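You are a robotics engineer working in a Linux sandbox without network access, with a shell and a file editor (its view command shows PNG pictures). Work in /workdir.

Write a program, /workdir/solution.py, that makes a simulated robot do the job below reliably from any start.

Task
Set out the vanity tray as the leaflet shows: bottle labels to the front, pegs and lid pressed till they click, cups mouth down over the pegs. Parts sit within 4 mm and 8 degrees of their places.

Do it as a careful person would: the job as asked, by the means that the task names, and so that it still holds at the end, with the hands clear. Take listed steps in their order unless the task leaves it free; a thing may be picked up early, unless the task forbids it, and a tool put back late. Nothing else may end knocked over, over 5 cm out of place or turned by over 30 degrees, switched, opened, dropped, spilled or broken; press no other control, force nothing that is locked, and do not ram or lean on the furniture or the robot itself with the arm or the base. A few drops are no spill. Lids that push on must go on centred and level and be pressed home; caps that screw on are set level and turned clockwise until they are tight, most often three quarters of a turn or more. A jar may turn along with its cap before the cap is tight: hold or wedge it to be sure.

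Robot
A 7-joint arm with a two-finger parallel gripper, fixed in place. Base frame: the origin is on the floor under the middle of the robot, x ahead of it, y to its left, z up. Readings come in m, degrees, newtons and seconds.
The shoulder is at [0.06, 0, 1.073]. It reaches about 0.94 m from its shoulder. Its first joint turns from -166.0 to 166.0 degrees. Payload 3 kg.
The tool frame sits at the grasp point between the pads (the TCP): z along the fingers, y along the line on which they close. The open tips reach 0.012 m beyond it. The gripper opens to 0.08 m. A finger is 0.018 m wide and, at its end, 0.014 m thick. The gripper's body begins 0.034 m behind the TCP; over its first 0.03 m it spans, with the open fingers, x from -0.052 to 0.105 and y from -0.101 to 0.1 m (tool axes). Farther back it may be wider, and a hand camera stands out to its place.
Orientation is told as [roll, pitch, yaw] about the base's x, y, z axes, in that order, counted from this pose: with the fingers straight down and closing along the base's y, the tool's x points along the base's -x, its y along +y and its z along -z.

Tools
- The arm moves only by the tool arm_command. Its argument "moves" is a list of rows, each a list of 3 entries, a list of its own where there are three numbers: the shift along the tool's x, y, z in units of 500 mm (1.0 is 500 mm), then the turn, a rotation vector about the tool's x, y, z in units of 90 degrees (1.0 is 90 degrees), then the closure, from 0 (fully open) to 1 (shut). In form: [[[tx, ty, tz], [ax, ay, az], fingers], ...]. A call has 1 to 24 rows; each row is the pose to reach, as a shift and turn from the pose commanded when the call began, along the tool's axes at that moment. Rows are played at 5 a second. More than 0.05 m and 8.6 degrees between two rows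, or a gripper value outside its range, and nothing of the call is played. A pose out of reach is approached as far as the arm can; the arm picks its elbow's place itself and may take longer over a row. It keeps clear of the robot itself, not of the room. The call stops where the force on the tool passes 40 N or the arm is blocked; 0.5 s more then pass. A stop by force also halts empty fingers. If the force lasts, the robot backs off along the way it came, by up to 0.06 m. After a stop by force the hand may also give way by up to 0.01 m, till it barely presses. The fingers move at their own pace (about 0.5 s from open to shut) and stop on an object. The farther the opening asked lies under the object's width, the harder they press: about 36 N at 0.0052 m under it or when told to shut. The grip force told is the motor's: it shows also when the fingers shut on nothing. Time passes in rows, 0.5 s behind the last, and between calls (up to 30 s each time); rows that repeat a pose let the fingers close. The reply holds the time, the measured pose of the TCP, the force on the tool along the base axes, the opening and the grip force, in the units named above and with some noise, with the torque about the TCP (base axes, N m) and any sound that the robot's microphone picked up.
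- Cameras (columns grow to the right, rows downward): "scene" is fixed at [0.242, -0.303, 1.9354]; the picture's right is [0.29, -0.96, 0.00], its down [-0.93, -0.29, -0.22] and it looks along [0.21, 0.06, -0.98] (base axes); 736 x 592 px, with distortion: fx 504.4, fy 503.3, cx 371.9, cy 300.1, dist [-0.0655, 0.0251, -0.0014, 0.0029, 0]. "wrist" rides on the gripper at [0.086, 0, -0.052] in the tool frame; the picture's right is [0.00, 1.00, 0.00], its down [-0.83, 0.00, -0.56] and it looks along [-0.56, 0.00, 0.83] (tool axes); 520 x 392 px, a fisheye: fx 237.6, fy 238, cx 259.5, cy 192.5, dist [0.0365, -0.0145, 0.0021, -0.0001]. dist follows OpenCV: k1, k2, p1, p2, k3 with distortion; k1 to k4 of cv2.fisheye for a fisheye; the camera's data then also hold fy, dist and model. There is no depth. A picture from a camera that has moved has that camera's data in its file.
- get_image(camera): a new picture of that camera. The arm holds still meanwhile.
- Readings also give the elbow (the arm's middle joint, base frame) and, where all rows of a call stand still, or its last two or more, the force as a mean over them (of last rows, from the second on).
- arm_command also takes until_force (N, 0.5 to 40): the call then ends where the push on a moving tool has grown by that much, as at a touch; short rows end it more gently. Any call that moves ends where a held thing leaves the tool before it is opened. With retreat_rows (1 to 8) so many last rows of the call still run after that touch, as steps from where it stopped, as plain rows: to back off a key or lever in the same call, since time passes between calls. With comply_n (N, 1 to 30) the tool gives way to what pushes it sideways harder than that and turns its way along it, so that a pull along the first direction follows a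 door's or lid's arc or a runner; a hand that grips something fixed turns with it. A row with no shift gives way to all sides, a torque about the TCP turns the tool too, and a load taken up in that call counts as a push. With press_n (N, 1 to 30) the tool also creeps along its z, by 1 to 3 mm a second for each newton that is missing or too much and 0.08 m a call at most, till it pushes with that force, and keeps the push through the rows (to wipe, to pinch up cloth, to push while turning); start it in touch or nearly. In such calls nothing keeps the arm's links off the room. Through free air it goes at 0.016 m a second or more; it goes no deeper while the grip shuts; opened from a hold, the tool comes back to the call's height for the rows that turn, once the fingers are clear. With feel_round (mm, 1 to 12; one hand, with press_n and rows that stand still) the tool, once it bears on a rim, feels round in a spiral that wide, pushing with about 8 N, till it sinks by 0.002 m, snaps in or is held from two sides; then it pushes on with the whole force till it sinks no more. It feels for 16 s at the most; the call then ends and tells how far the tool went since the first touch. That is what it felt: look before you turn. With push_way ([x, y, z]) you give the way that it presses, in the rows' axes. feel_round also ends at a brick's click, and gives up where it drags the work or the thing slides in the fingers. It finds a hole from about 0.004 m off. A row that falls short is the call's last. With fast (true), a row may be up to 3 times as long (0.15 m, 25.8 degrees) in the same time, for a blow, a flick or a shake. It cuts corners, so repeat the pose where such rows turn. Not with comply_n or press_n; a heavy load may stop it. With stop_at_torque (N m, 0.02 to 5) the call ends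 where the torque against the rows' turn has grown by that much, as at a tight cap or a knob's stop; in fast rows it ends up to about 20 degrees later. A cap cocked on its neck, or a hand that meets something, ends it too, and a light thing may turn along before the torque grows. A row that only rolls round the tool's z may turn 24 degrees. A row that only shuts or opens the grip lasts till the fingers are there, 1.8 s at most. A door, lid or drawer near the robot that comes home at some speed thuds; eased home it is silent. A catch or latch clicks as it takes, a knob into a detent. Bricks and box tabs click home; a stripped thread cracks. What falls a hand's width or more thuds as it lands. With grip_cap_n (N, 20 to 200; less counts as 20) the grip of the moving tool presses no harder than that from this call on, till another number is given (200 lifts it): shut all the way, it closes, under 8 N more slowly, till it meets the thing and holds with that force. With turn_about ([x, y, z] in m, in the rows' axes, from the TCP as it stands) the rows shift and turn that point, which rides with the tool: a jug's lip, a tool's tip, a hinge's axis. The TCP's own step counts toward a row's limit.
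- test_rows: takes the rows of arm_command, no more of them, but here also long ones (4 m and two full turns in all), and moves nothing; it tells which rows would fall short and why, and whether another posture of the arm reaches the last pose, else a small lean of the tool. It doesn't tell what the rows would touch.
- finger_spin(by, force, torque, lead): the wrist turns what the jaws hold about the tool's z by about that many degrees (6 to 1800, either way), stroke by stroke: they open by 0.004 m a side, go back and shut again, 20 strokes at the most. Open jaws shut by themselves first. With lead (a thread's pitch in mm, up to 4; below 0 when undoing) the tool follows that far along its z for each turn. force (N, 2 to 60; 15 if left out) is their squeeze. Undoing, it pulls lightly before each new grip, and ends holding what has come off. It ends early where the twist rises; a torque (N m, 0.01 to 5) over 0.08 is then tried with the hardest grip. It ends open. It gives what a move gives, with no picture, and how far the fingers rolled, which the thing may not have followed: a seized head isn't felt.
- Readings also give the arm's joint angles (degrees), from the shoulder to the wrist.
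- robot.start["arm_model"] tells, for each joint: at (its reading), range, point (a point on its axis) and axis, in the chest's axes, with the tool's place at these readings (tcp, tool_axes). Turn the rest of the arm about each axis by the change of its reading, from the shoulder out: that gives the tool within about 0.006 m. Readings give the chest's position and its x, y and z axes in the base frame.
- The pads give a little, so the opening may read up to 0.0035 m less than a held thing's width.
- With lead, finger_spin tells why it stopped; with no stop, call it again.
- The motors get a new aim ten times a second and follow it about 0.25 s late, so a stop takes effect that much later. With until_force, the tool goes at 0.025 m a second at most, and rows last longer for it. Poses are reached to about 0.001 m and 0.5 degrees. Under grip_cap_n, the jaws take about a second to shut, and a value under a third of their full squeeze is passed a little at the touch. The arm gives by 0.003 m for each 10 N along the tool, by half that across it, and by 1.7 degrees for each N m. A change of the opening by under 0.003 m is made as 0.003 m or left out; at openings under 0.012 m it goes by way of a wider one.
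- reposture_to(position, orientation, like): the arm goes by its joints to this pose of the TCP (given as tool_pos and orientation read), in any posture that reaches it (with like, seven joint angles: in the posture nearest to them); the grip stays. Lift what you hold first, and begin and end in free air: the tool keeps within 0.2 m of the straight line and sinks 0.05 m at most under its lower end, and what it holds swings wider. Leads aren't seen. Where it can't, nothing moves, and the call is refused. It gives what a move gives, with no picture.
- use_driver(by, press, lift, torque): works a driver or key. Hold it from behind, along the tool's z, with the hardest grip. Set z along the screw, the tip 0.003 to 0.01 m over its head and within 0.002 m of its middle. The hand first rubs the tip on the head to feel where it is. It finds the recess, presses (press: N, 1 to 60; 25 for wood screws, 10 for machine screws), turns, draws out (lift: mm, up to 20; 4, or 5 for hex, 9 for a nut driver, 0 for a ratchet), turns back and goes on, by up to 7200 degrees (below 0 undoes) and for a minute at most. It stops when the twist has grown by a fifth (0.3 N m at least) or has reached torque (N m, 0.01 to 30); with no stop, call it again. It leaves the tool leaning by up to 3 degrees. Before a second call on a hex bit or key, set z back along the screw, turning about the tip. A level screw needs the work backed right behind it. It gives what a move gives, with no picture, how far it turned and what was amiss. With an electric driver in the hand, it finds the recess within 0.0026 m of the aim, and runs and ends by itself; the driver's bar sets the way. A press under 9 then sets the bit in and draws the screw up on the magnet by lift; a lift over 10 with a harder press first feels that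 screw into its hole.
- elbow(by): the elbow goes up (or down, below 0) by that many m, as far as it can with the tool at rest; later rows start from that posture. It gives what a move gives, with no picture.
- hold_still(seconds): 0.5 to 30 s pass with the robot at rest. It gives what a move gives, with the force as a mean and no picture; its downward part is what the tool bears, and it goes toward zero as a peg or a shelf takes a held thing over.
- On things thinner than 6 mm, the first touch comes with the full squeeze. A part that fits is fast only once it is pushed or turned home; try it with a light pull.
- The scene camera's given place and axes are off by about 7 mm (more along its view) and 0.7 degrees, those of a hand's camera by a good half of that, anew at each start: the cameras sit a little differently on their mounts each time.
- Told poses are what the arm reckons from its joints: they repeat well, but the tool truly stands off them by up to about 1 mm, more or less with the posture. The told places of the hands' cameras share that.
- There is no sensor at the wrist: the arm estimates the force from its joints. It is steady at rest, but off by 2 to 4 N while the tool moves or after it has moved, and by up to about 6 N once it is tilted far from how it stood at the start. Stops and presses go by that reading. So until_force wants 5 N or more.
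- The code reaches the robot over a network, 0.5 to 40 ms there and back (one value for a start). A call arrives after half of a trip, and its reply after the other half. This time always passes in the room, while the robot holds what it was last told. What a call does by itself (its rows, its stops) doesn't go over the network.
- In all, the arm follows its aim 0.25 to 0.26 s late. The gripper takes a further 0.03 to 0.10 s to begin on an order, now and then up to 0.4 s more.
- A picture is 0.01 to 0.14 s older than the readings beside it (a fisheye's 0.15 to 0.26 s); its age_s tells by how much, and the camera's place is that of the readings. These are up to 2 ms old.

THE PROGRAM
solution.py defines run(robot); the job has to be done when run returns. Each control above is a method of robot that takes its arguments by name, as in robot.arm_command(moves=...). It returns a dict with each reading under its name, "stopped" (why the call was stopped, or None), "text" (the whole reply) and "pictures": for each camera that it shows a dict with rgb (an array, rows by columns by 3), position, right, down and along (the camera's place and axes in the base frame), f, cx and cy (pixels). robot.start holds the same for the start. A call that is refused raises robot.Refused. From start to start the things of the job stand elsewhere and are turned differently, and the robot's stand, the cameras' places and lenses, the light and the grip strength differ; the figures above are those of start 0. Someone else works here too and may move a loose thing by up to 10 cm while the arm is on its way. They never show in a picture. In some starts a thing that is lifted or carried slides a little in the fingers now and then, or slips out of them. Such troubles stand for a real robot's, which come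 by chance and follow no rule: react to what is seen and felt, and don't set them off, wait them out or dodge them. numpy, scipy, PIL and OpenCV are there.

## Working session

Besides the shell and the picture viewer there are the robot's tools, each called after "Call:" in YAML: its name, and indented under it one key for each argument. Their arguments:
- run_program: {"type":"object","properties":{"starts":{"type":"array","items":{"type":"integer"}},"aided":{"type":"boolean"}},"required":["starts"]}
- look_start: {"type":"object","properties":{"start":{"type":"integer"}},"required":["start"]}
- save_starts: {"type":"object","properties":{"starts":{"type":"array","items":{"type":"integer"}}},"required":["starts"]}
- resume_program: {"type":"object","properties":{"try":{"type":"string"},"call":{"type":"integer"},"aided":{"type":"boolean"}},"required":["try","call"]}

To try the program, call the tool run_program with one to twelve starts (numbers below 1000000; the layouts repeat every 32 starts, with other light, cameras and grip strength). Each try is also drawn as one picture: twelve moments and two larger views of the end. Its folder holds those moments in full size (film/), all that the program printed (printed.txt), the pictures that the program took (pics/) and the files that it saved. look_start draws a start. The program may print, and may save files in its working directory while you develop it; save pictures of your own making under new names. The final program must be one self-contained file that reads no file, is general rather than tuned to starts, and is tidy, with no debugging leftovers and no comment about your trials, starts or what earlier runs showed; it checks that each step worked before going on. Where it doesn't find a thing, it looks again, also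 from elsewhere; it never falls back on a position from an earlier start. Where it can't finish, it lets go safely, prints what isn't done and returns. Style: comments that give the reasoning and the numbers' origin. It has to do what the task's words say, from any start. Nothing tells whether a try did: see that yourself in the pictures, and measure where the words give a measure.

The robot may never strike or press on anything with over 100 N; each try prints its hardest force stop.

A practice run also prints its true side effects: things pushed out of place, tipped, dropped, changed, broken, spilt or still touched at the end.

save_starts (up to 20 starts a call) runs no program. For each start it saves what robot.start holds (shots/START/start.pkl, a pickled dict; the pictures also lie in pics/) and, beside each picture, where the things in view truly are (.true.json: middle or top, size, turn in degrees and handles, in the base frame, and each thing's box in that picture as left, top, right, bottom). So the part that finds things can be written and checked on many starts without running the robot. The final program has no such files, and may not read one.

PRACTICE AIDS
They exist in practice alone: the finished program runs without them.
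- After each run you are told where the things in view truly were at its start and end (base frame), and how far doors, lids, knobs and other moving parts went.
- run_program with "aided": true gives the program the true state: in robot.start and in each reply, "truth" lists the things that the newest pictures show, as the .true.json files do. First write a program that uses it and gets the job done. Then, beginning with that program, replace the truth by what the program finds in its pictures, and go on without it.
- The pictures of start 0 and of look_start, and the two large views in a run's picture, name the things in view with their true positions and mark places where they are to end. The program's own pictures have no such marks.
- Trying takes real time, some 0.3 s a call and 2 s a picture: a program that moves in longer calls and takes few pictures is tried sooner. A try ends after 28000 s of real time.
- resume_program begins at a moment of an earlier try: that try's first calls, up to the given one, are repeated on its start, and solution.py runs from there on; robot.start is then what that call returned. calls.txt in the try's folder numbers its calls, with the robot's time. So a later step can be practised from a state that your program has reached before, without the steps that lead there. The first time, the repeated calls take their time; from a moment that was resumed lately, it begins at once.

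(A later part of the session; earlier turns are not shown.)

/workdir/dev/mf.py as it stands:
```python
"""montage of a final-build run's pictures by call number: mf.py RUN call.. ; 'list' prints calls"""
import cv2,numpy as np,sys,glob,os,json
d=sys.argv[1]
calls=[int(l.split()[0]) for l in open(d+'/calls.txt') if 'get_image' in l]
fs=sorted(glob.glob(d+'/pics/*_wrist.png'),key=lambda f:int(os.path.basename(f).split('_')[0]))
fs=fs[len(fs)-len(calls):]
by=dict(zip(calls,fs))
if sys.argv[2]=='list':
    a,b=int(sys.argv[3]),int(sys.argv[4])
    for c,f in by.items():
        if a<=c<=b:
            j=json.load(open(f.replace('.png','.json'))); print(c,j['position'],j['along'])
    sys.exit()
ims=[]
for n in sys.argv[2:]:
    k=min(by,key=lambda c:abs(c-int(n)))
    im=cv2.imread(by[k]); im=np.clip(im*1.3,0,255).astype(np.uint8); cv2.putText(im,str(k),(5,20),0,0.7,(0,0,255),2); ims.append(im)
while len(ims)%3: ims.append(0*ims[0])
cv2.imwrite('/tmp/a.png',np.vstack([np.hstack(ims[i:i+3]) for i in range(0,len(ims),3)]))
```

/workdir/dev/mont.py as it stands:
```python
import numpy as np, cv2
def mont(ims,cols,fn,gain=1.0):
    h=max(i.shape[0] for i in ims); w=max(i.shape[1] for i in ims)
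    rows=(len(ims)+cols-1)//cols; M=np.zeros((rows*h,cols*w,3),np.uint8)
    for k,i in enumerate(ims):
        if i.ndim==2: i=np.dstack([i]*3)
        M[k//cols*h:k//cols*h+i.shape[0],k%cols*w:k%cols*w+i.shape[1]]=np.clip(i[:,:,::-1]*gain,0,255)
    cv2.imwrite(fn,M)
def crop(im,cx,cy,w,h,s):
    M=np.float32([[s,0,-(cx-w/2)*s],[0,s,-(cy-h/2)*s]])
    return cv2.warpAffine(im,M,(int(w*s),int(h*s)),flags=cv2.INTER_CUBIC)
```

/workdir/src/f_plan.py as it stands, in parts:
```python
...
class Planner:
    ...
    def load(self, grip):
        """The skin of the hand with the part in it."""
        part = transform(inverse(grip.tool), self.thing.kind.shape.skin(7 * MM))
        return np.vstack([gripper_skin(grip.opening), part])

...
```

View /tmp/c.png

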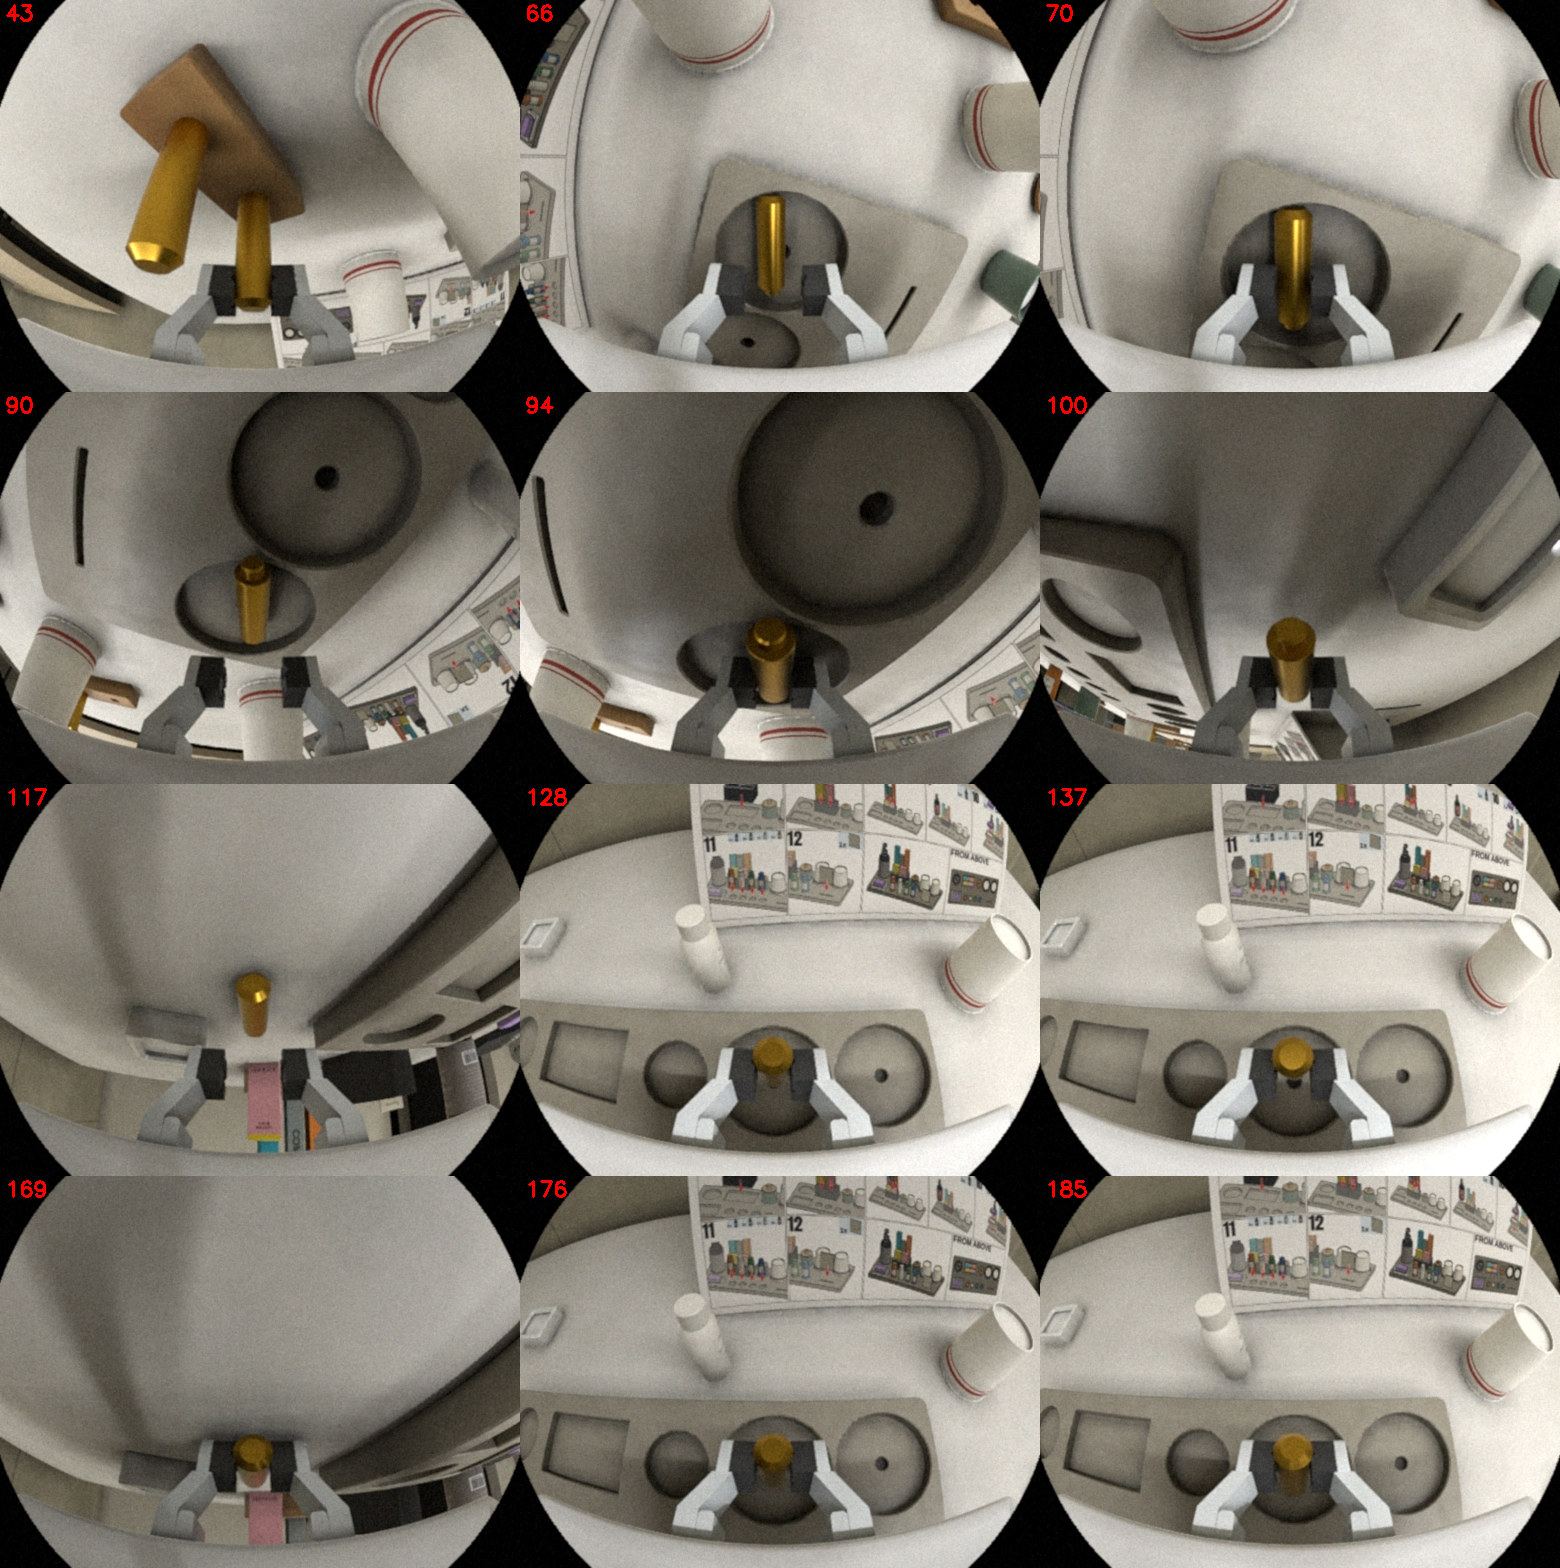

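```bash
cd /workdir && python3 dev/mf.py runs/044_start25 list 509 1181 | awk '{printf "%s %.2f,%.2f,%.2f | ", $1,substr($2,2),$3,$4} END {print ""}'; python3 dev/mf.py runs/044_start25 207 211 218 230 234 239 256 261 277 282 320 330 && cp /tmp/a.png /tmp/c.png
```

```text
509 0.53,0.43,0.93 | 514 0.53,0.57,0.96 | 516 0.53,0.57,0.88 | 520 0.53,0.57,0.82 | 525 0.21,0.69,0.86 | 527 0.21,0.69,0.84 | 533 0.21,0.69,0.89 | 537 0.12,0.59,1.03 | 539 0.12,0.59,0.92 | 543 0.12,0.59,0.88 | 548 0.56,0.40,0.99 | 550 0.56,0.40,0.97 | 557 0.56,0.40,0.94 | 560 0.28,0.51,1.05 | 562 0.28,0.51,1.02 | 566 0.28,0.51,0.98 | 571 0.59,0.41,1.08 | 573 0.59,0.41,1.06 | 580 0.59,0.42,1.03 | 585 0.41,0.64,1.06 | 587 0.41,0.63,1.01 | 591 0.41,0.63,0.97 | 595 0.67,0.34,1.08 | 597 0.67,0.34,1.06 | 604 0.67,0.34,1.02 | 607 0.66,0.33,1.08 | 609 0.34,0.56,1.05 | 611 0.34,0.56,1.02 | 615 0.34,0.56,0.98 | 620 0.54,0.46,1.08 | 622 0.54,0.46,1.06 | 627 0.54,0.46,1.08 | 629 0.54,0.46,1.06 | 646 0.54,0.46,1.10 | 648 0.54,0.46,1.08 | 655 0.55,0.45,1.05 | 659 0.64,0.35,1.08 | 663 0.57,0.45,1.08 | 665 0.36,0.26,1.04 | 667 0.36,0.26,1.01 | 671 0.36,0.26,0.98 | 676 0.61,0.50,1.04 | 678 0.61,0.50,1.02 | 684 0.61,0.50,1.04 | 686 0.61,0.50,1.02 | 704 0.61,0.50,1.05 | 706 0.61,0.50,1.03 | 734 0.61,0.50,1.05 | 736 0.61,0.50,1.03 | 764 0.36,0.26,1.03 | 766 0.36,0.26,1.01 | 772 0.36,0.26,1.01 | 774 0.40,0.31,1.07 | 777 0.31,0.39,1.07 | 781 0.36,0.26,1.03 | 783 0.36,0.26,1.00 | 785 0.31,0.31,1.11 | 789 0.39,0.40,1.11 | 792 0.40,0.31,1.11 | 795 0.31,0.39,1.11 | 798 0.84,-0.06,1.13 | 800 0.84,0.11,1.13 | 803 0.63,0.50,1.13 | 805 0.46,0.66,1.13 | 808 0.18,0.48,1.12 | 810 0.30,0.32,1.12 | 813 0.61,0.07,1.12 | 815 0.70,-0.05,1.12 | 817 0.32,0.30,1.11 | 821 0.40,0.39,1.11 | 824 0.41,0.30,1.11 | 827 0.31,0.38,1.11 | 829 0.37,0.25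,1.03 | 831 0.37,0.25,1.00 | 835 0.37,0.25,0.97 | 839 0.61,0.51,1.03 | 841 0.61,0.51,1.01 | 847 0.61,0.50,1.03 | 849 0.61,0.50,1.01 | 867 0.61,0.50,1.04 | 869 0.61,0.51,1.02 | 896 0.62,0.51,1.04 | 898 0.62,0.51,1.02 | 925 0.37,0.24,1.02 | 927 0.37,0.24,1.00 | 933 0.37,0.24,1.00 | 935 0.41,0.30,1.07 | 938 0.31,0.38,1.07 | 942 0.36,0.27,1.05 | 944 0.36,0.27,1.02 | 946 0.32,0.30,1.11 | 950 0.40,0.39,1.11 | 953 0.40,0.30,1.11 | 956 0.31,0.38,1.11 | 959 0.84,-0.06,1.13 | 961 0.84,0.11,1.13 | 964 0.63,0.50,1.13 | 966 0.46,0.66,1.13 | 969 0.19,0.48,1.12 | 971 0.30,0.32,1.12 | 974 0.61,0.07,1.12 | 976 0.70,-0.05,1.12 | 978 0.37,0.26,1.06 | 980 0.37,0.26,1.02 | 984 0.37,0.26,0.99 | 989 0.60,0.49,1.05 | 991 0.60,0.49,1.03 | 997 0.60,0.49,1.03 | 1001 0.50,0.57,1.01 | 1003 0.50,0.57,0.82 | 1007 0.50,0.57,0.80 | 1011 0.40,0.32,0.85 | 1013 0.40,0.32,0.83 | 1020 0.40,0.33,0.83 | 1023 0.48,0.36,1.02 | 1025 0.48,0.36,0.83 | 1029 0.48,0.36,0.80 | 1034 0.42,0.30,0.87 | 1036 0.42,0.30,0.85 | 1042 0.42,0.30,0.86 | 1044 0.49,0.12,1.03 | 1046 0.49,0.12,0.90 | 1050 0.49,0.12,0.87 | 1053 0.50,0.24,0.93 | 1055 0.50,0.24,0.91 | 1061 0.51,0.24,0.91 | 1063 0.83,0.30,1.03 | 1065 0.83,0.30,0.90 | 1069 0.84,0.31,0.87 | 1073 0.52,0.22,0.93 | 1075 0.52,0.22,0.91 | 1081 0.52,0.22,0.91 | 1083 0.46,0.22,1.03 | 1085 0.46,0.22,0.90 | 1089 0.46,0.22,0.87 | 1093 0.55,0.19,0.93 | 1095 0.55,0.19,0.91 | 1101 0.55,0.19,0.91 | 1103 0.46,0.28,1.04 | 1105 0.46,0.28,0.92 | 1109 0.46,0.28,0.88 | 1114 0.59,0.16,0.94 | 1116 0.59,0.16,0.92 | 1122 0.59,0.16,0.93 | 1124 0.17,0.39,1.03 | 1126 0.17,0.39,0.91 | 1130 0.17,0.40,0.87 | 1134 0.64,0.21,0.93 | 1136 0.64,0.21,0.90 | 1146 0.64,0.21,0.92 | 1148 0.64,0.21,0.91 | 1169 0.65,0.21,0.91 | 1171 0.46,0.31,1.07 | 1173 0.63,0.15,1.07 | 1175 0.46,0.31,1.07 | 1177 0.63,0.15,1.07 |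 1179 0.46,0.31,1.07 | 1181 0.63,0.15,1.07 | 
```

View /tmp/c.png

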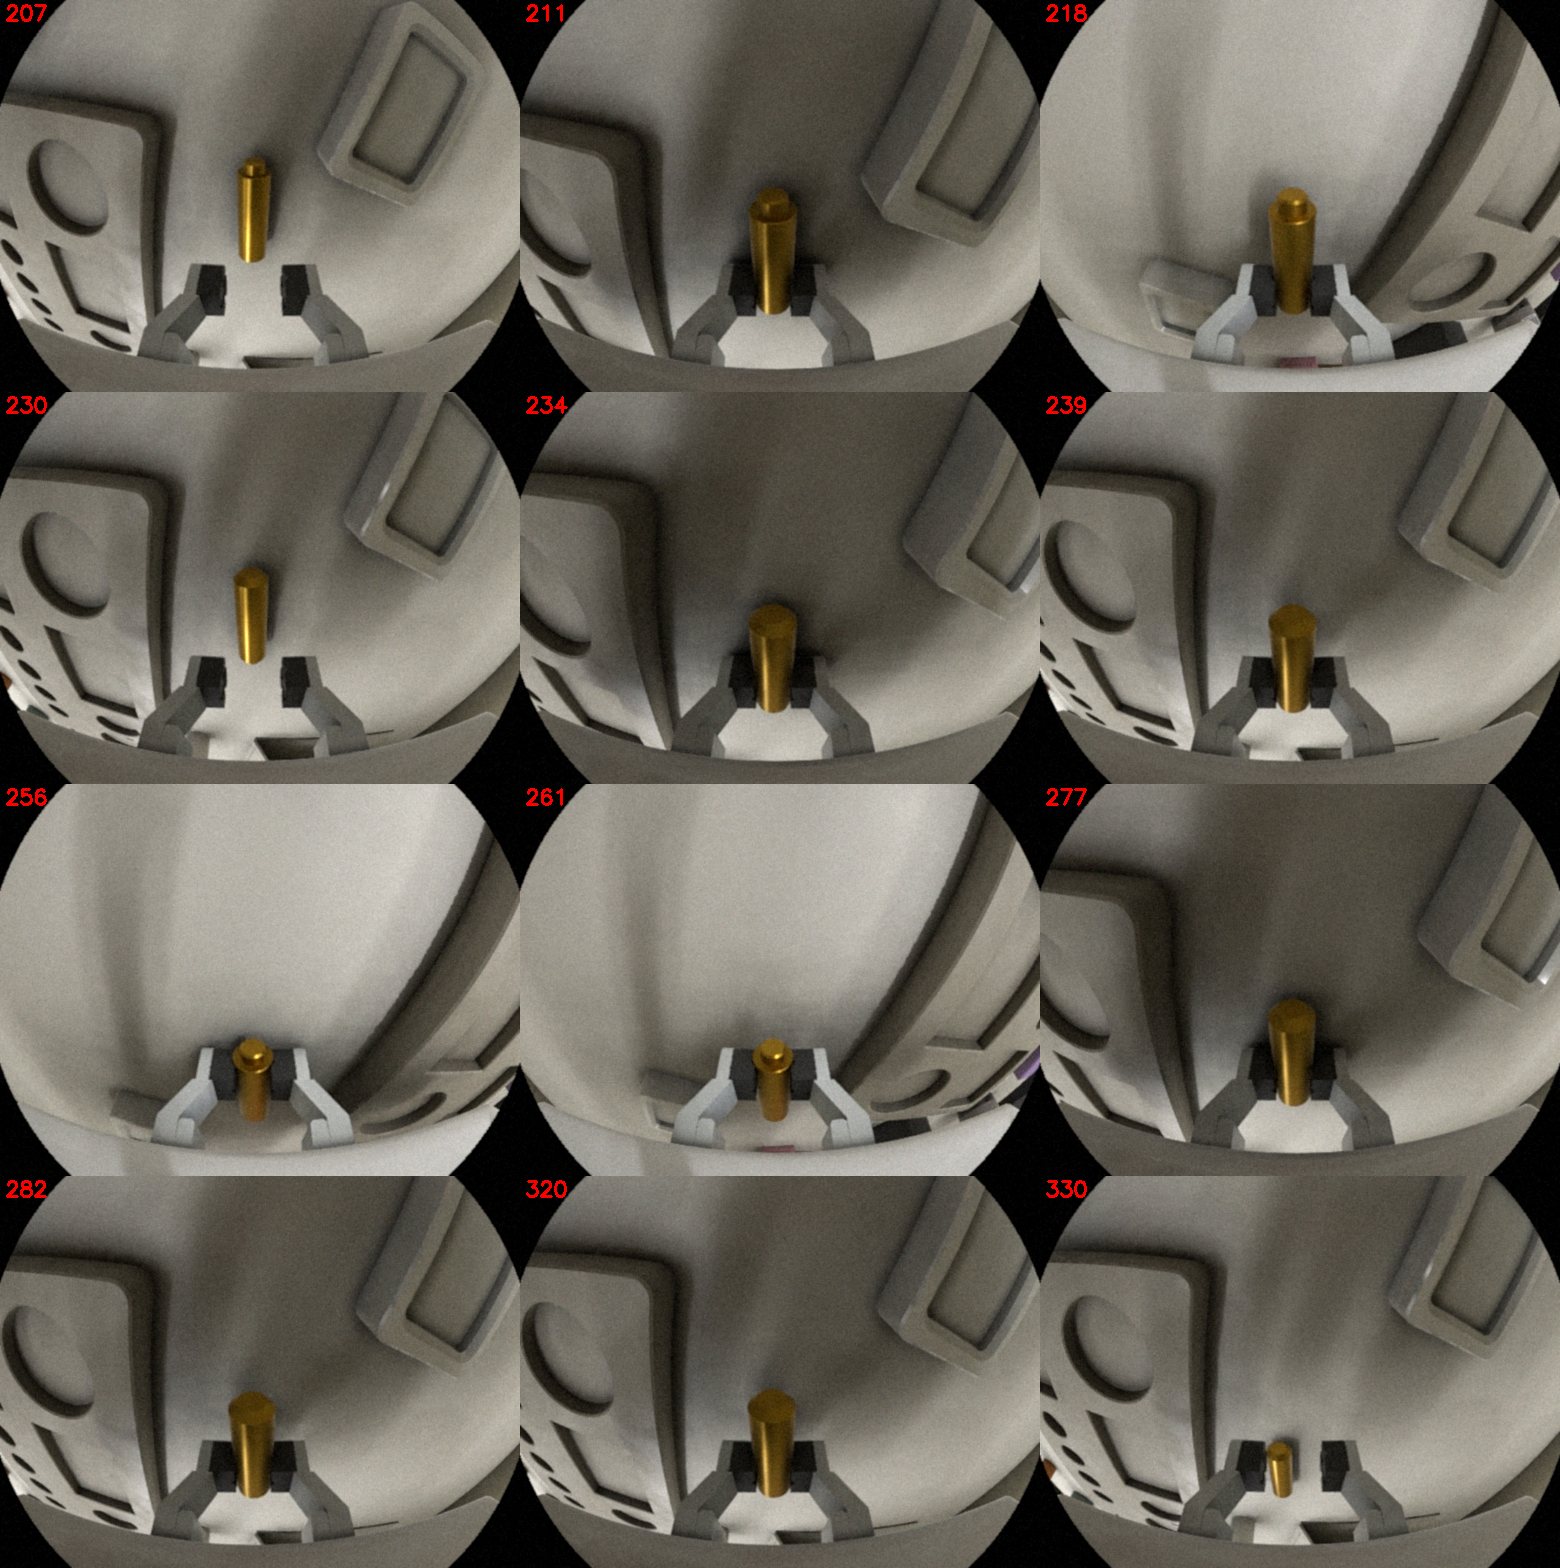

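```bash
cd /workdir && for d in runs/039_* runs/040_* runs/041_*; do [ -f $d/notes.txt ] && awk -v d=$d '/^sign seat/{on=1} on&&/lowered/{n++; s=s" "$2$3$4} on&&/closed/{c=c" "$0} on&&/felt/{f=f" "$2} END{print d, n, s, "|", f, "|", c}' $d/notes.txt | sed 's/runs.//; s/closed//; s/  */ /g' | cut -c1-200; done; python3 dev/mf.py runs/044_start25 615 622 648 655 659 667 671 678 686 736 841 991 && cp /tmp/a.png /tmp/c.png
```

```text
039_start132 1 [0.0.][ | 0.0 | w2.4 f35.5 s1.00 r0.94 [-0.5 -0. -0.3]
039_start133 2 [0.0.][ [0.0.][0.8 | -0.8 0.4 | w2.4 f36.3 s0.91 r1.00 [-0.3 -0.1 -0.4] closed w2.2 f35.9 s0.95 r0.96 [-0. 0.1 -0.2]
039_start134 1 [0.0.][ | -0.6 | w2.4 f26.9 s0.79 r0.76 [-0.1 -0.4 0. ]
039_start135 1 [0.0.][ | -1.3 | w2.5 f39.1 s0.87 r0.98 [ 0.2 -0.1 0.1]
039_start136 2 [0.0.][ [0.0.][ | 0.0 0.3 | w2.3 f40.9 s0.88 r0.89 [-0.5 0.3 -0.4] closed w2.0 f40.7 s0.77 r0.76 [ 0.1 0.4 -0. ]
039_start137 4 [0.0.][ [0.0.][ [-1.1.][ [1.-1.] | 9.5 -0.1 | w2.6 f24.0 s0.86 r0.84 [-0.7 -0. -0.5]
039_start140 3 [0.0.][ [0.0.][ [0.0.][-0.2 | -0.7 -0.3 -0.7 | w2.6 f23.9 s0.89 r0.95 [0. 0. 0.1] closed w2.2 f23.8 s0.82 r0.84 [0.1 0.3 0. ] closed w2.2 f23.8 s0.85 r0.91 [-0. -0.3 -0. ]
039_start141 1 [0.0.][ | 0.0 | w2.6 f26.4 s0.93 r0.92 [-0.8 0. -0.4]
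039_start145 1 [0.0.][-0. | -1.7 | w2.6 f36.8 s0.68 r0.74 [ 0. -0.1 0.3]
039_start146 1 [0.0.][ | -0.0 | w2.4 f39.1 s0.85 r0.81 [-0.6 0.2 -0.2]
039_start148 1 [0.0.][ | -0.1 | w2.3 f44.1 s0.76 r0.78 [ 0. 0.1 -0.1]
039_start149 1 [0.0.][-0.1 | 0.4 | w2.5 f23.3 s0.82 r0.75 [-0.7 -0.3 -0.3]
040_start160 1 [0.0.][ | -0.2 | w2.3 f31.8 s0.72 r0.87 [ 0.1 0.2 -0. ]
040_start161 4 [0.0.][ [0.0.][ [-1.1.][-0. [1.-1.] | -0.6 -0.9 | w2.5 f26.5 s0.96 r0.92 [-0.7 0. -0.5]
040_start162 1 [0.0.][ | -0.1 | w2.5 f24.1 s0.93 r0.91 [-0. -0.2 -0. ]
040_start163 1 [0.0.][ | -1.1 | w2.5 f24.4 s0.57 r0.76 [-0. -0.2 -0.2]
040_start166 2 [0.0.][ [0.0.][ | -0.2 0.4 | w2.5 f23.1 s0.80 r0.92 [ 0. -0.2 -0.1] closed w2.5 f23.5 s0.81 r0.81 [-0.6 0.1 -0.3]
040_start168 2 [0.0.][-0.3 [0.0.][ | -0.5 -0.5 | w2.4 f36.2 s0.80 r0.87 [ 0. 0.1 -0. ] closed w2.4 f36.2 s0.70 r0.67 [-0.3 0.2 -0.3]
040_start169 4 [0.0.][-0.1 [0.0.][-0.3 [-1.1.][0.7 [1.-1.] | -0.5 -0.5 | w2.5 f35.1 s1.00 r0.98 [-0.5 -0. -0.3]
040_start170 1 [0.0.][ | -1.1 | w2.7 f25.3 s0.92 r0.98 [ 0. 0. -0.2]
040_start171 1 [0.0.][ | -0.7 | w2.7 f27.1 s0.92 r0.99 [-0. -0. -0.1]
040_start172 2 [0.0.][ [0.0.][ | 0.8 0.7 | w2.4 f30.2 s0.79 r0.79 [-0.6 -0.3 -0.2]
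040_start174 2 [0.0.][-0.3 [0.0.][1. | 0.5 0.6 | w2.5 f24.2 s0.73 r0.75 [-0.2 -0.2 -0.4] closed w2.5 f24.2 s0.74 r0.70 [-0.3 0.2 -0.3]
040_start175 1 [0.0.][ | -0.1 | w2.9 f22.9 s0.97 r0.95 [-0.8 -0.1 -0.4]
041_start192 2 [0.0.][ [0.0.][0.4 | 1.0 | w2.4 f37.6 s0.89 r0.84 [-0. 0.1 -0.3] closed w23.4 f38.1 s0.64 r0.64 [-0.4 0.4 -0.2]
041_start193 1 [0.0.][-0. | 0.1 | w2.5 f39.7 s0.85 r0.86 [-0.4 -0.1 -0.1]
041_start194 2 [0.0.][0.2 [0.0.][ | 0.9 -0.0 | w2.2 f42.7 s0.91 r0.95 [ 0. -0.5 -0.4] closed w1.9 f43.0 s0.96 r0.92 [-0.1 -0.2 -0.1]
041_start195 1 [0.0.][ | 0.3 | w2.5 f20.1 s0.83 r0.90 [-0. 0.1 -0.5]
041_start196 1 [0.0.][ | -0.2 | w2.6 f27.4 s0.88 r0.91 [ 0.1 0.1 -0.2]
041_start197 1 [0.0.][ | -0.3 | w2.6 f33.8 s0.97 r0.96 [-0.7 -0.1 -0.4]
041_start199 1 [0.0.][ | -0.4 | w2.4 f44.2 s0.90 r0.87 [-0.2 -0.1 -0.1]
041_start200 2 [0.0.][ [0.0.][ | -0.1 0.2 | w2.6 f29.3 s0.82 r0.95 [ 0. -0.1 -0. ] closed w2.6 f29.0 s0.70 r0.74 [-0.6 0.2 -0.2]
041_start203 1 [0.0.][0.3 | 0.3 | w2.6 f32.0 s0.98 r0.93 [-0.9 0. -0.4]
041_start204 2 [0.0.][ [0.0.][ | 0.0 -0.3 | w2.6 f35.7 s1.00 r1.00 [-0.3 -0. 0. ]
041_start205 1 [0.0.][ | -0.2 | w2.4 f41.0 s0.93 r0.92 [-0.1 0. -0.1]
041_start209 1 [0.0.][-0.3 | -0.8 | w2.4 f43.4 s0.94 r0.89 [-0.4 -0.1 -0.2]
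```

View /tmp/c.png

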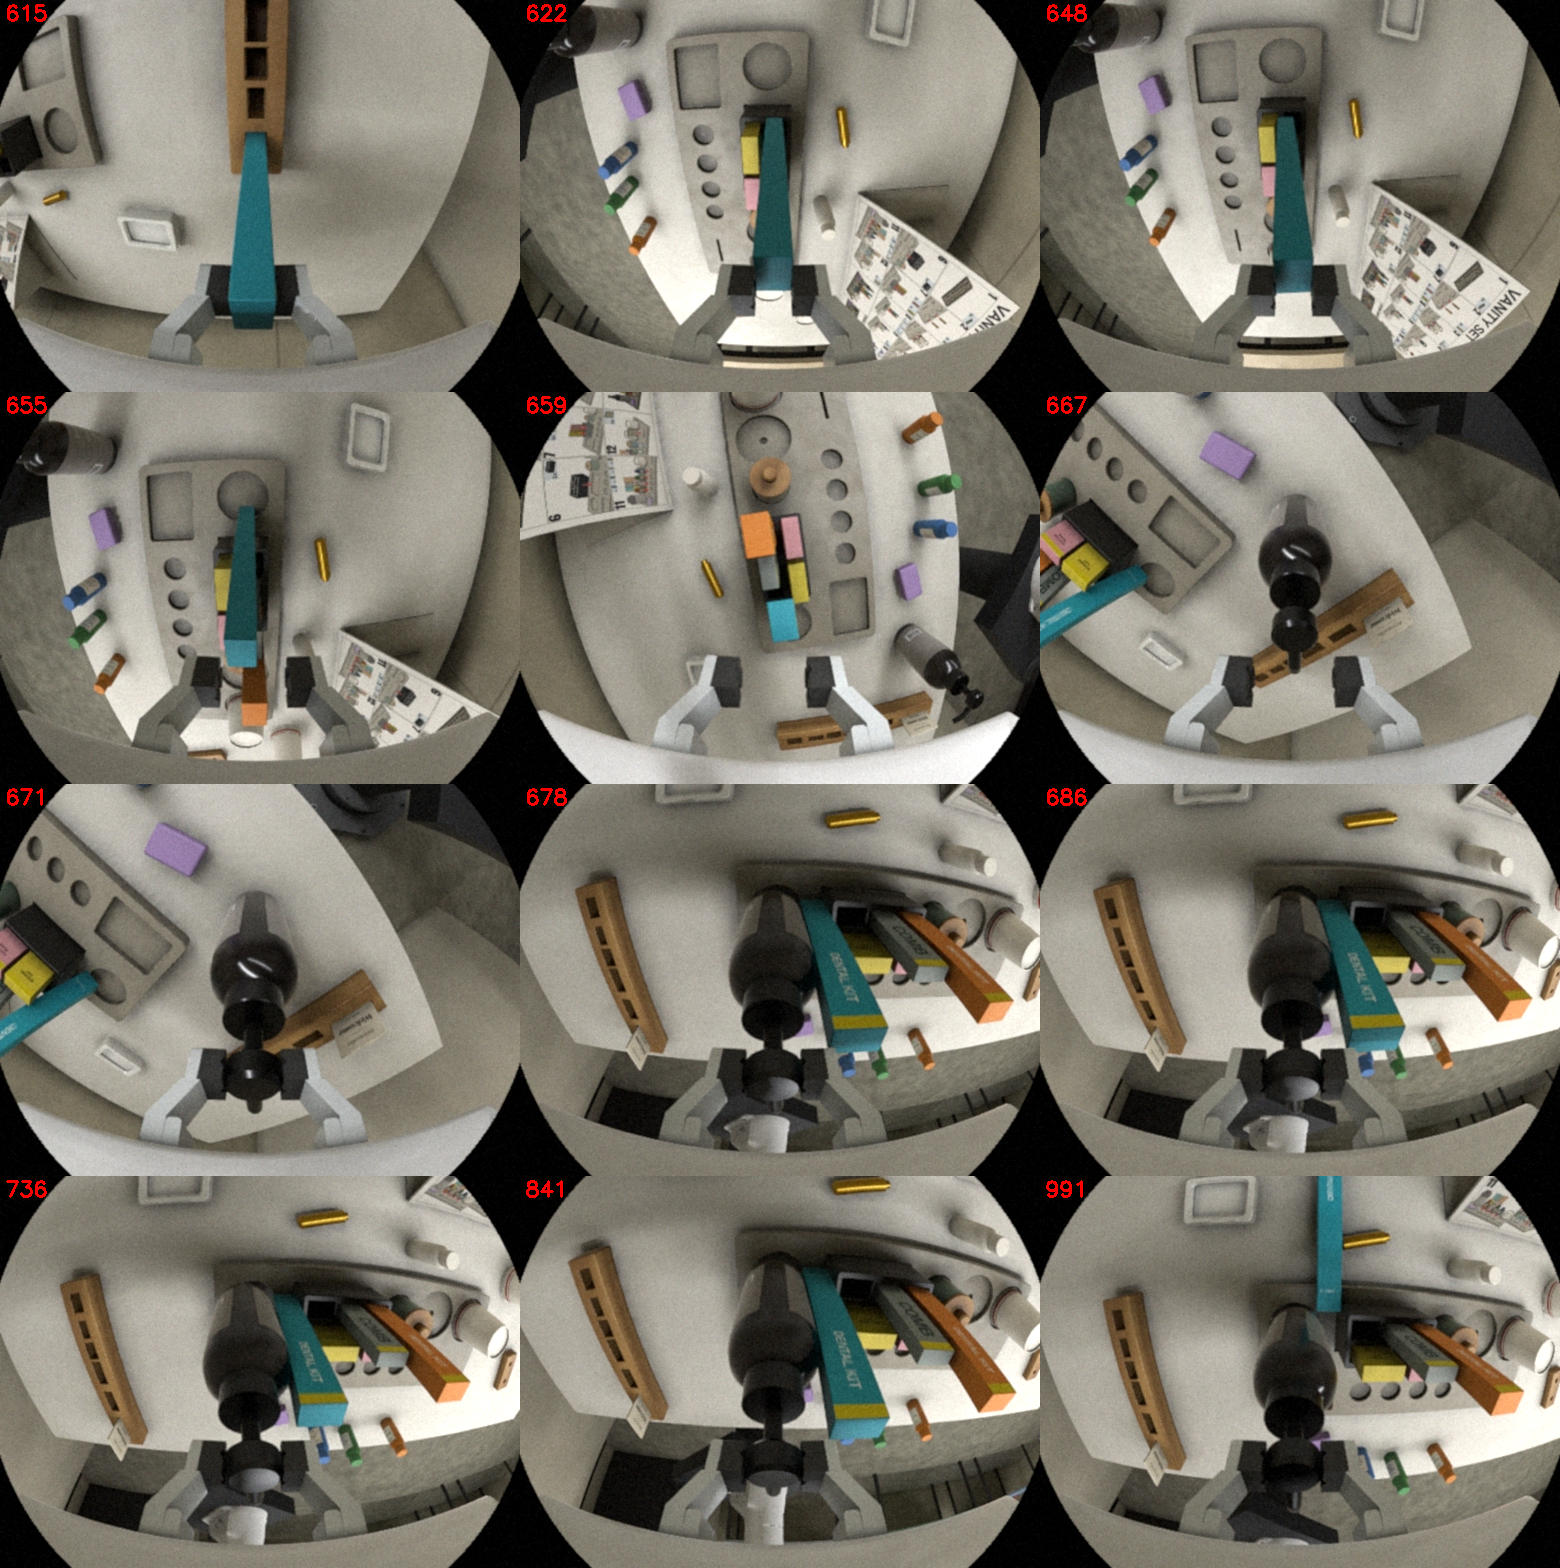

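```bash
cd /workdir; grep -n "^GONE\|FOUND.*=.*0\.\|SURE.*=.*0\.\|PLAIN.*=" src/*.py | head; cat dev/common.py | head -40; cat > /tmp/s1.py <<'EOF'
import pickle,glob,numpy as np,re
np.set_printoptions(precision=2,suppress=True,linewidth=200)
for d in sorted(glob.glob('runs/039_*')+glob.glob('runs/04[01]_*')):
    try: L=pickle.load(open(d+'/log.pkl','rb'))
    except Exception as e: continue
    P=[p for p in L['pics'] if p['holding']=='sign']
    if len(P)<3: continue
    out=[]
    def tr(p):
        t=[t for t in p['truth'] or [] if t['name']=='welcome sign' and 'centre' in t]
        return t[0] if t else None
    notes=open(d+'/notes.txt').read().split('sign seat',1)[1]
    corr=re.search(r'closed.*\[(.*)\]',notes).group(1)
    tries=notes.split('after')[0].count('lowered')
    for p in P[:3:2]:
        t=tr(p)
        if not t: out.append('-'); continue
        B=p['tool']@p['held']; c=B[:3,3]+0.04*B[:3,2]
        e=p['tool'][:3,:3].T@(np.array(t['centre'])-c)*1000
        out.append(f"{e} tilt {t['tilt']}")
    print(d[5:],tries,'corr',corr,'|',*out)
print(t)
EOF
python3 /tmp/s1.py
```

```text
src/d_find.py:8:GONE, FOUND, SURE, PLAIN = 0.12, 0.2, 0.28, 0.55
import sys,glob,pickle,json,os,time
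sys.path.insert(0,'/workdir/dev')
for f in sorted(glob.glob('/workdir/src/[a-y]_*.py')):
    exec(compile(open(f).read(),f,'exec'),globals())
from mont import *
_n=lambda:0
_nudged=nudged
def nudged(T,step,frame=None): return _nudged(T,np.asarray(step))
np.set_printoptions(precision=4,suppress=True,linewidth=170)
def overlay(view,items,s=4,box=None,gain=1.3,size=None,others=()):
    pts=[view.visible_edges(sh,T,others)[1] for sh,T in items]
    allp=np.vstack(pts)
    if box is None:
        if len(allp)==0: return np.zeros((10,10,3),np.uint8)
        lo,hi=allp.min(0)-8,allp.max(0)+8; c=(lo+hi)/2; w,h=hi-lo
        if size: s=size/max(w,h); w=h=max(w,h)
    else: c=np.array(box[:2]); w,h=box[2:]
    im=crop(np.clip(view.rgb*gain,0,255).astype(np.uint8),c[0],c[1],w,h,s)
    cols=[(255,0,0),(0,255,0),(0,80,255),(255,0,255),(255,255,0),(0,255,255)]
    for k,p in enumerate(pts):
        for u in (p-(c-[w/2,h/2]))*s: cv2.circle(im,(int(u[0]*16),int(u[1]*16)),16 if s>1.6 else 8,cols[k%6],-1,cv2.LINE_AA,4)
    return im
def ortho(view,T,xr,yr,z,s):
    X,Y=np.meshgrid(np.arange(xr[0],xr[1],1/s),np.arange(yr[1],yr[0],-1/s))
    px,ok=view.project(transform(T,np.stack([X,Y,0*X+z],-1)*MM))
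    return view.sample(px,view.rgb,cv2.INTER_CUBIC)*ok[...,None]
def fit_shape(builder,par,T,views,reaches=(5,4,3,2,2),fixed=(),psig=(4,4,0,0,0,5),others=()):
    keys=[k for k in par if k not in fixed]; par=dict(par)
    sig=np.concatenate([np.array(psig)*np.array([MM]*3+[DEG]*3),np.full(len(keys),3.0)])+1e-9
    for reach in reaches:
        sh=builder(**par); M=[]
        for v in views:
            eye=transform(inverse(T),v.eye); P,tn,ho=sh.edges(eye); k=~sh.hides(eye,P,-0.4*MM); k[k]=v.clear(transform(T,P[k]),others)
            _,px,nr,ho=v.visible_edges(sh,T,others); o,s=v.steps(px,nr,ho,reach); M.append((v,eye,k,nr,(px*nr).sum(1)+o,s))
        def res(z):
            d=z*sig; s2=builder(**{**par,**{k:par[k]+d[6+i] for i,k in enumerate(keys)}}); T2=nudged(T,d[:6],pose(T[:3,3]))
            return np.concatenate([(v.project(transform(T2,s2.edges(eye)[0][k]))[0]*nr).sum(1)-f for v,eye,k,nr,f,s in M])
        z=np.zeros(len(sig)); r=res(z); J=[]
        for e in np.eye(len(z)):
            try: J.append((res(2e-3*e)-r)/2e-3)
039_start132 1 corr -0.5 -0.  -0.3 | [ 0.22  0.18 -0.94] tilt 2 [ 0.71  0.14 -0.85] tilt 0
039_start133 1 corr -0.3 -0.1 -0.4 | [ 0.41 -0.41 -0.57] tilt 2 [ 1.6  -0.03 -0.76] tilt 0
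039_start134 1 corr -0.1 -0.4  0.  | [ 1.21  0.5  -0.26] tilt 2 [ 1.16  0.11 -0.26] tilt 1
039_start135 1 corr  0.2 -0.1  0.1 | [ 0.13  0.95 -1.92] tilt 0 [ 0.71  1.17 -2.08] tilt 0
039_start136 1 corr -0.5  0.3 -0.4 | [ 0.25 -0.01 -0.4 ] tilt 1 [ 0.77 -0.29  0.32] tilt 1
039_start137 4 corr -0.7 -0.  -0.5 | [ 0.62  0.91 -1.58] tilt 2 [ 1.58 -0.02  8.17] tilt 0
039_start140 1 corr 0.  0.  0.1 | [ 0.99 -0.43 -1.39] tilt 0 [ 0.59  0.02 -1.98] tilt 1
039_start141 1 corr -0.8  0.  -0.4 | [ 0.07 -0.01 -0.68] tilt 2 [1.6  0.14 0.15] tilt 0
039_start145 1 corr  0.  -0.1  0.3 | [-0.79  0.12 -0.39] tilt 2 [-0.8   0.36 -0.49] tilt 0
039_start146 1 corr -0.6  0.2 -0.2 | [-0.04  0.49  0.11] tilt 2 [ 0.46 -0.21  0.74] tilt 1
039_start148 1 corr  0.   0.1 -0.1 | [ 0.68  0.5  -1.42] tilt 0 [ 1.11  0.01 -0.83] tilt 1
039_start149 1 corr -0.7 -0.3 -0.3 | [ 0.89 -0.04 -0.37] tilt 1 [ 1.45 -0.19 -0.51] tilt 0
040_start160 1 corr  0.1  0.2 -0.  | [-0.26 -0.74  0.88] tilt 2 [-0.69 -0.33  0.83] tilt 0
040_start161 4 corr -0.7  0.  -0.5 | [ 0.4   0.28 -0.39] tilt 2 [ 1.13  0.15 -0.31] tilt 0
040_start162 1 corr -0.  -0.2 -0.  | [ 0.73  0.17 -0.27] tilt 0 [ 0.45  0.84 -0.87] tilt 0
040_start163 1 corr -0.  -0.2 -0.2 | [ 0.42  0.35 -1.36] tilt 2 [ 0.52  0.76 -1.97] tilt 0
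040_start166 1 corr  0.  -0.2 -0.1 | [ 1.21  0.36 -1.15] tilt 1 [ 0.5  -0.14 -1.47] tilt 0
040_start168 1 corr  0.   0.1 -0.  | [ 0.81  0.45 -0.44] tilt 2 [-0.24 -0.18 -0.56] tilt 0
040_start169 4 corr -0.5 -0.  -0.3 | [ 0.96 -0.52 -1.3 ] tilt 1 [ 1.95  0.25 -0.87] tilt 0
040_start170 1 corr  0.   0.  -0.2 | [ 0.92  0.55 -1.02] tilt 2 [ 1.17 -0.42 -1.31] tilt 1
040_start171 1 corr -0.  -0.  -0.1 | [ 0.27  0.26 -1.09] tilt 0 [ 0.59  0.12 -1.25] tilt 0
040_start172 2 corr -0.6 -0.3 -0.2 | [ 1.23 -0.63  0.24] tilt 1 [ 0.99 -0.89  0.34] tilt 1
040_start174 1 corr -0.2 -0.2 -0.4 | [ 0.66  0.19 -0.17] tilt 2 [ 0.65  0.18 -0.14] tilt 0
040_start175 1 corr -0.8 -0.1 -0.4 | [ 1.44  0.6  -0.04] tilt 0 [ 2.18 -0.04 -0.02] tilt 0
041_start192 1 corr -0.   0.1 -0.3 | [ 0.71 -0.18 -0.34] tilt 1 [ 0.32 -0.02  0.38] tilt 0
041_start193 1 corr -0.4 -0.1 -0.1 | [ 0.55 -0.07 -0.01] tilt 0 [1.06 0.11 0.42] tilt 0
041_start194 1 corr  0.  -0.5 -0.4 | [ 1.8  -0.27 -0.25] tilt 2 [ 0.83  0.07 -0.37] tilt 1
041_start195 1 corr -0.   0.1 -0.5 | [ 1.51  0.49 -1.35] tilt 0 [ 1.59  0.31 -0.99] tilt 1
041_start196 1 corr  0.1  0.1 -0.2 | [ 0.6  -0.16 -0.99] tilt 2 [ 1.19  0.38 -1.  ] tilt 1
041_start197 1 corr -0.7 -0.1 -0.4 | [ 1.36  1.18 -0.18] tilt 2 [1.68 0.57 0.31] tilt 0
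041_start199 1 corr -0.2 -0.1 -0.1 | [ 1.1   0.75 -0.62] tilt 2 [ 2.28  0.72 -0.94] tilt 1
041_start200 1 corr  0.  -0.1 -0.  | [ 0.6  -0.94 -0.18] tilt 1 [ 0.33 -0.61 -0.11] tilt 0
041_start203 1 corr -0.9  0.  -0.4 | [ 0.55 -0.18 -0.33] tilt 2 [ 1.29  0.22 -0.1 ] tilt 0
041_start204 2 corr -0.3 -0.   0.  | [ 1.71 -0.07  0.46] tilt 2 [ 1.33 -0.3   0.86] tilt 1
041_start205 1 corr -0.1  0.  -0.1 | [ 0.23 -0.08 -1.08] tilt 2 [ 0.96  0.33 -1.47] tilt 1
041_start209 1 corr -0.4 -0.1 -0.2 | [ 0.82  0.23 -0.67] tilt 2 [ 1.06  0.55 -0.5 ] tilt 1
{'name': 'welcome sign', 'centre': [0.45, -0.443, 0.821], 'size': [0.06, 0.003, 0.08], 'yaw': -90.0, 'tilt': 1, 'foot_top_z': [0.781, 0.861]}
```

```bash
cd /workdir && cat > /tmp/s2.py <<'EOF'
import glob,re,collections,numpy as np
R=collections.defaultdict(list)
for d in sorted(glob.glob('runs/039_*')+glob.glob('runs/04[01]_*')):
    try: lines=open(d+'/notes.txt').read().split('\n')
    except: continue
    cur=None; seq=[]
    def flush():
        if cur and seq: R[cur].append((seq[-1],len(seq),d[5:]))
    for l in lines:
        m=re.match(r'(\S.*?) (seat|ASIDE|SHOVE) cost',l)
        if m: flush(); cur=m.group(1) if m.group(2)=='seat' else None; seq=[]
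        m=re.match(r'  after ([\d.]+) rival ([\d.]+)',l)
        if m: seq.append(float(m.group(1)))
    flush()
for k,v in R.items():
    v.sort(); print(k,len(v),'median',np.median([x[0] for x in v]),v[:4])
EOF
python3 /tmp/s2.py; grep -h "review" runs/039_*/notes.txt runs/04[01]_*/notes.txt | sort | head -30
```

```text
left peg 35 median 0.56 [(0.14, 3, '041_start203'), (0.48, 1, '039_start149'), (0.48, 1, '040_start175'), (0.49, 1, '039_start135')]
right peg 36 median 0.52 [(0.24, 1, '039_start132'), (0.24, 1, '041_start200'), (0.25, 1, '041_start209'), (0.3, 1, '040_start174')]
left cup 34 median 0.58 [(0.45, 2, '039_start137'), (0.5, 1, '040_start161'), (0.5, 1, '041_start199'), (0.53, 1, '041_start193')]
right cup 35 median 0.61 [(0.49, 1, '040_start168'), (0.51, 3, '039_start140'), (0.52, 1, '040_start172'), (0.52, 2, '039_start135')]
jar 36 median 0.51 [(0.29, 1, '041_start193'), (0.32, 1, '041_start203'), (0.33, 2, '039_start136'), (0.34, 1, '040_start161')]
lid 36 median 0.475 [(0.35, 1, '040_start160'), (0.36, 1, '040_start172'), (0.38, 1, '039_start134'), (0.39, 1, '039_start135')]
caddy 36 median 0.435 [(0.28, 1, '039_start132'), (0.28, 1, '039_start140'), (0.31, 1, '039_start146'), (0.32, 1, '040_start161')]
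yellow carton 36 median 0.655 [(0.49, 1, '039_start148'), (0.53, 1, '039_start135'), (0.53, 1, '041_start204'), (0.54, 1, '039_start149')]
pink carton 37 median 0.86 [(0.69, 1, '039_start140'), (0.7, 1, '041_start195'), (0.77, 1, '039_start149'), (0.77, 1, '041_start209')]
orange kit 36 median 0.71 [(0.59, 1, '039_start145'), (0.59, 1, '040_start161'), (0.62, 1, '039_start137'), (0.62, 1, '040_start174')]
comb 36 median 0.275 [(0.2, 1, '041_start204'), (0.21, 1, '039_start133'), (0.21, 1, '040_start162'), (0.22, 1, '039_start134')]
teal kit 36 median 0.675 [(0.54, 1, '040_start162'), (0.55, 1, '040_start161'), (0.56, 1, '039_start137'), (0.58, 1, '039_start148')]
dispenser 36 median 0.52 [(0.26, 1, '041_start203'), (0.34, 1, '041_start194'), (0.35, 1, '040_start160'), (0.35, 1, '040_start168')]
dish 38 median 0.665 [(0.33, 1, '040_start168'), (0.4, 1, '040_start168'), (0.42, 1, '040_start168'), (0.47, 1, '040_start171')]
soap 39 median 0.54 [(0.21, 1, '039_start137'), (0.25, 1, '040_start172'), (0.35, 3, '039_start136'), (0.37, 1, '039_start134')]
shampoo 36 median 0.63 [(0.35, 1, '039_start134'), (0.38, 1, '041_start203'), (0.39, 1, '040_start168'), (0.43, 1, '041_start195')]
conditioner 36 median 0.745 [(0.4, 1, '040_start168'), (0.42, 1, '041_start197'), (0.44, 1, '039_start136'), (0.44, 1, '040_start172')]
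shower gel 36 median 0.525 [(0.31, 1, '041_start205'), (0.32, 1, '039_start141'), (0.39, 1, '040_start168'), (0.43, 1, '041_start199')]
body lotion 35 median 0.66 [(0.33, 1, '039_start133'), (0.33, 1, '041_start197'), (0.44, 1, '039_start136'), (0.46, 1, '040_start163')]
sign 45 median 0.71 [(0.51, 3, '039_start140'), (0.58, 3, '039_start140'), (0.59, 1, '039_start136'), (0.59, 1, '040_start162')]
   review comb 0.24 at 0.31 545
   review dispenser 0.02 at 0.22 576
   review dispenser 0.09 at 0.23 213
   review dispenser 0.17 at 0.24 193
   review dispenser 0.17 at 0.29 288
   review dispenser 0.21 at 0.23 227
   review leaflet 0.16 at 0.30 78
   review leaflet 0.23 at 0.32 82
```

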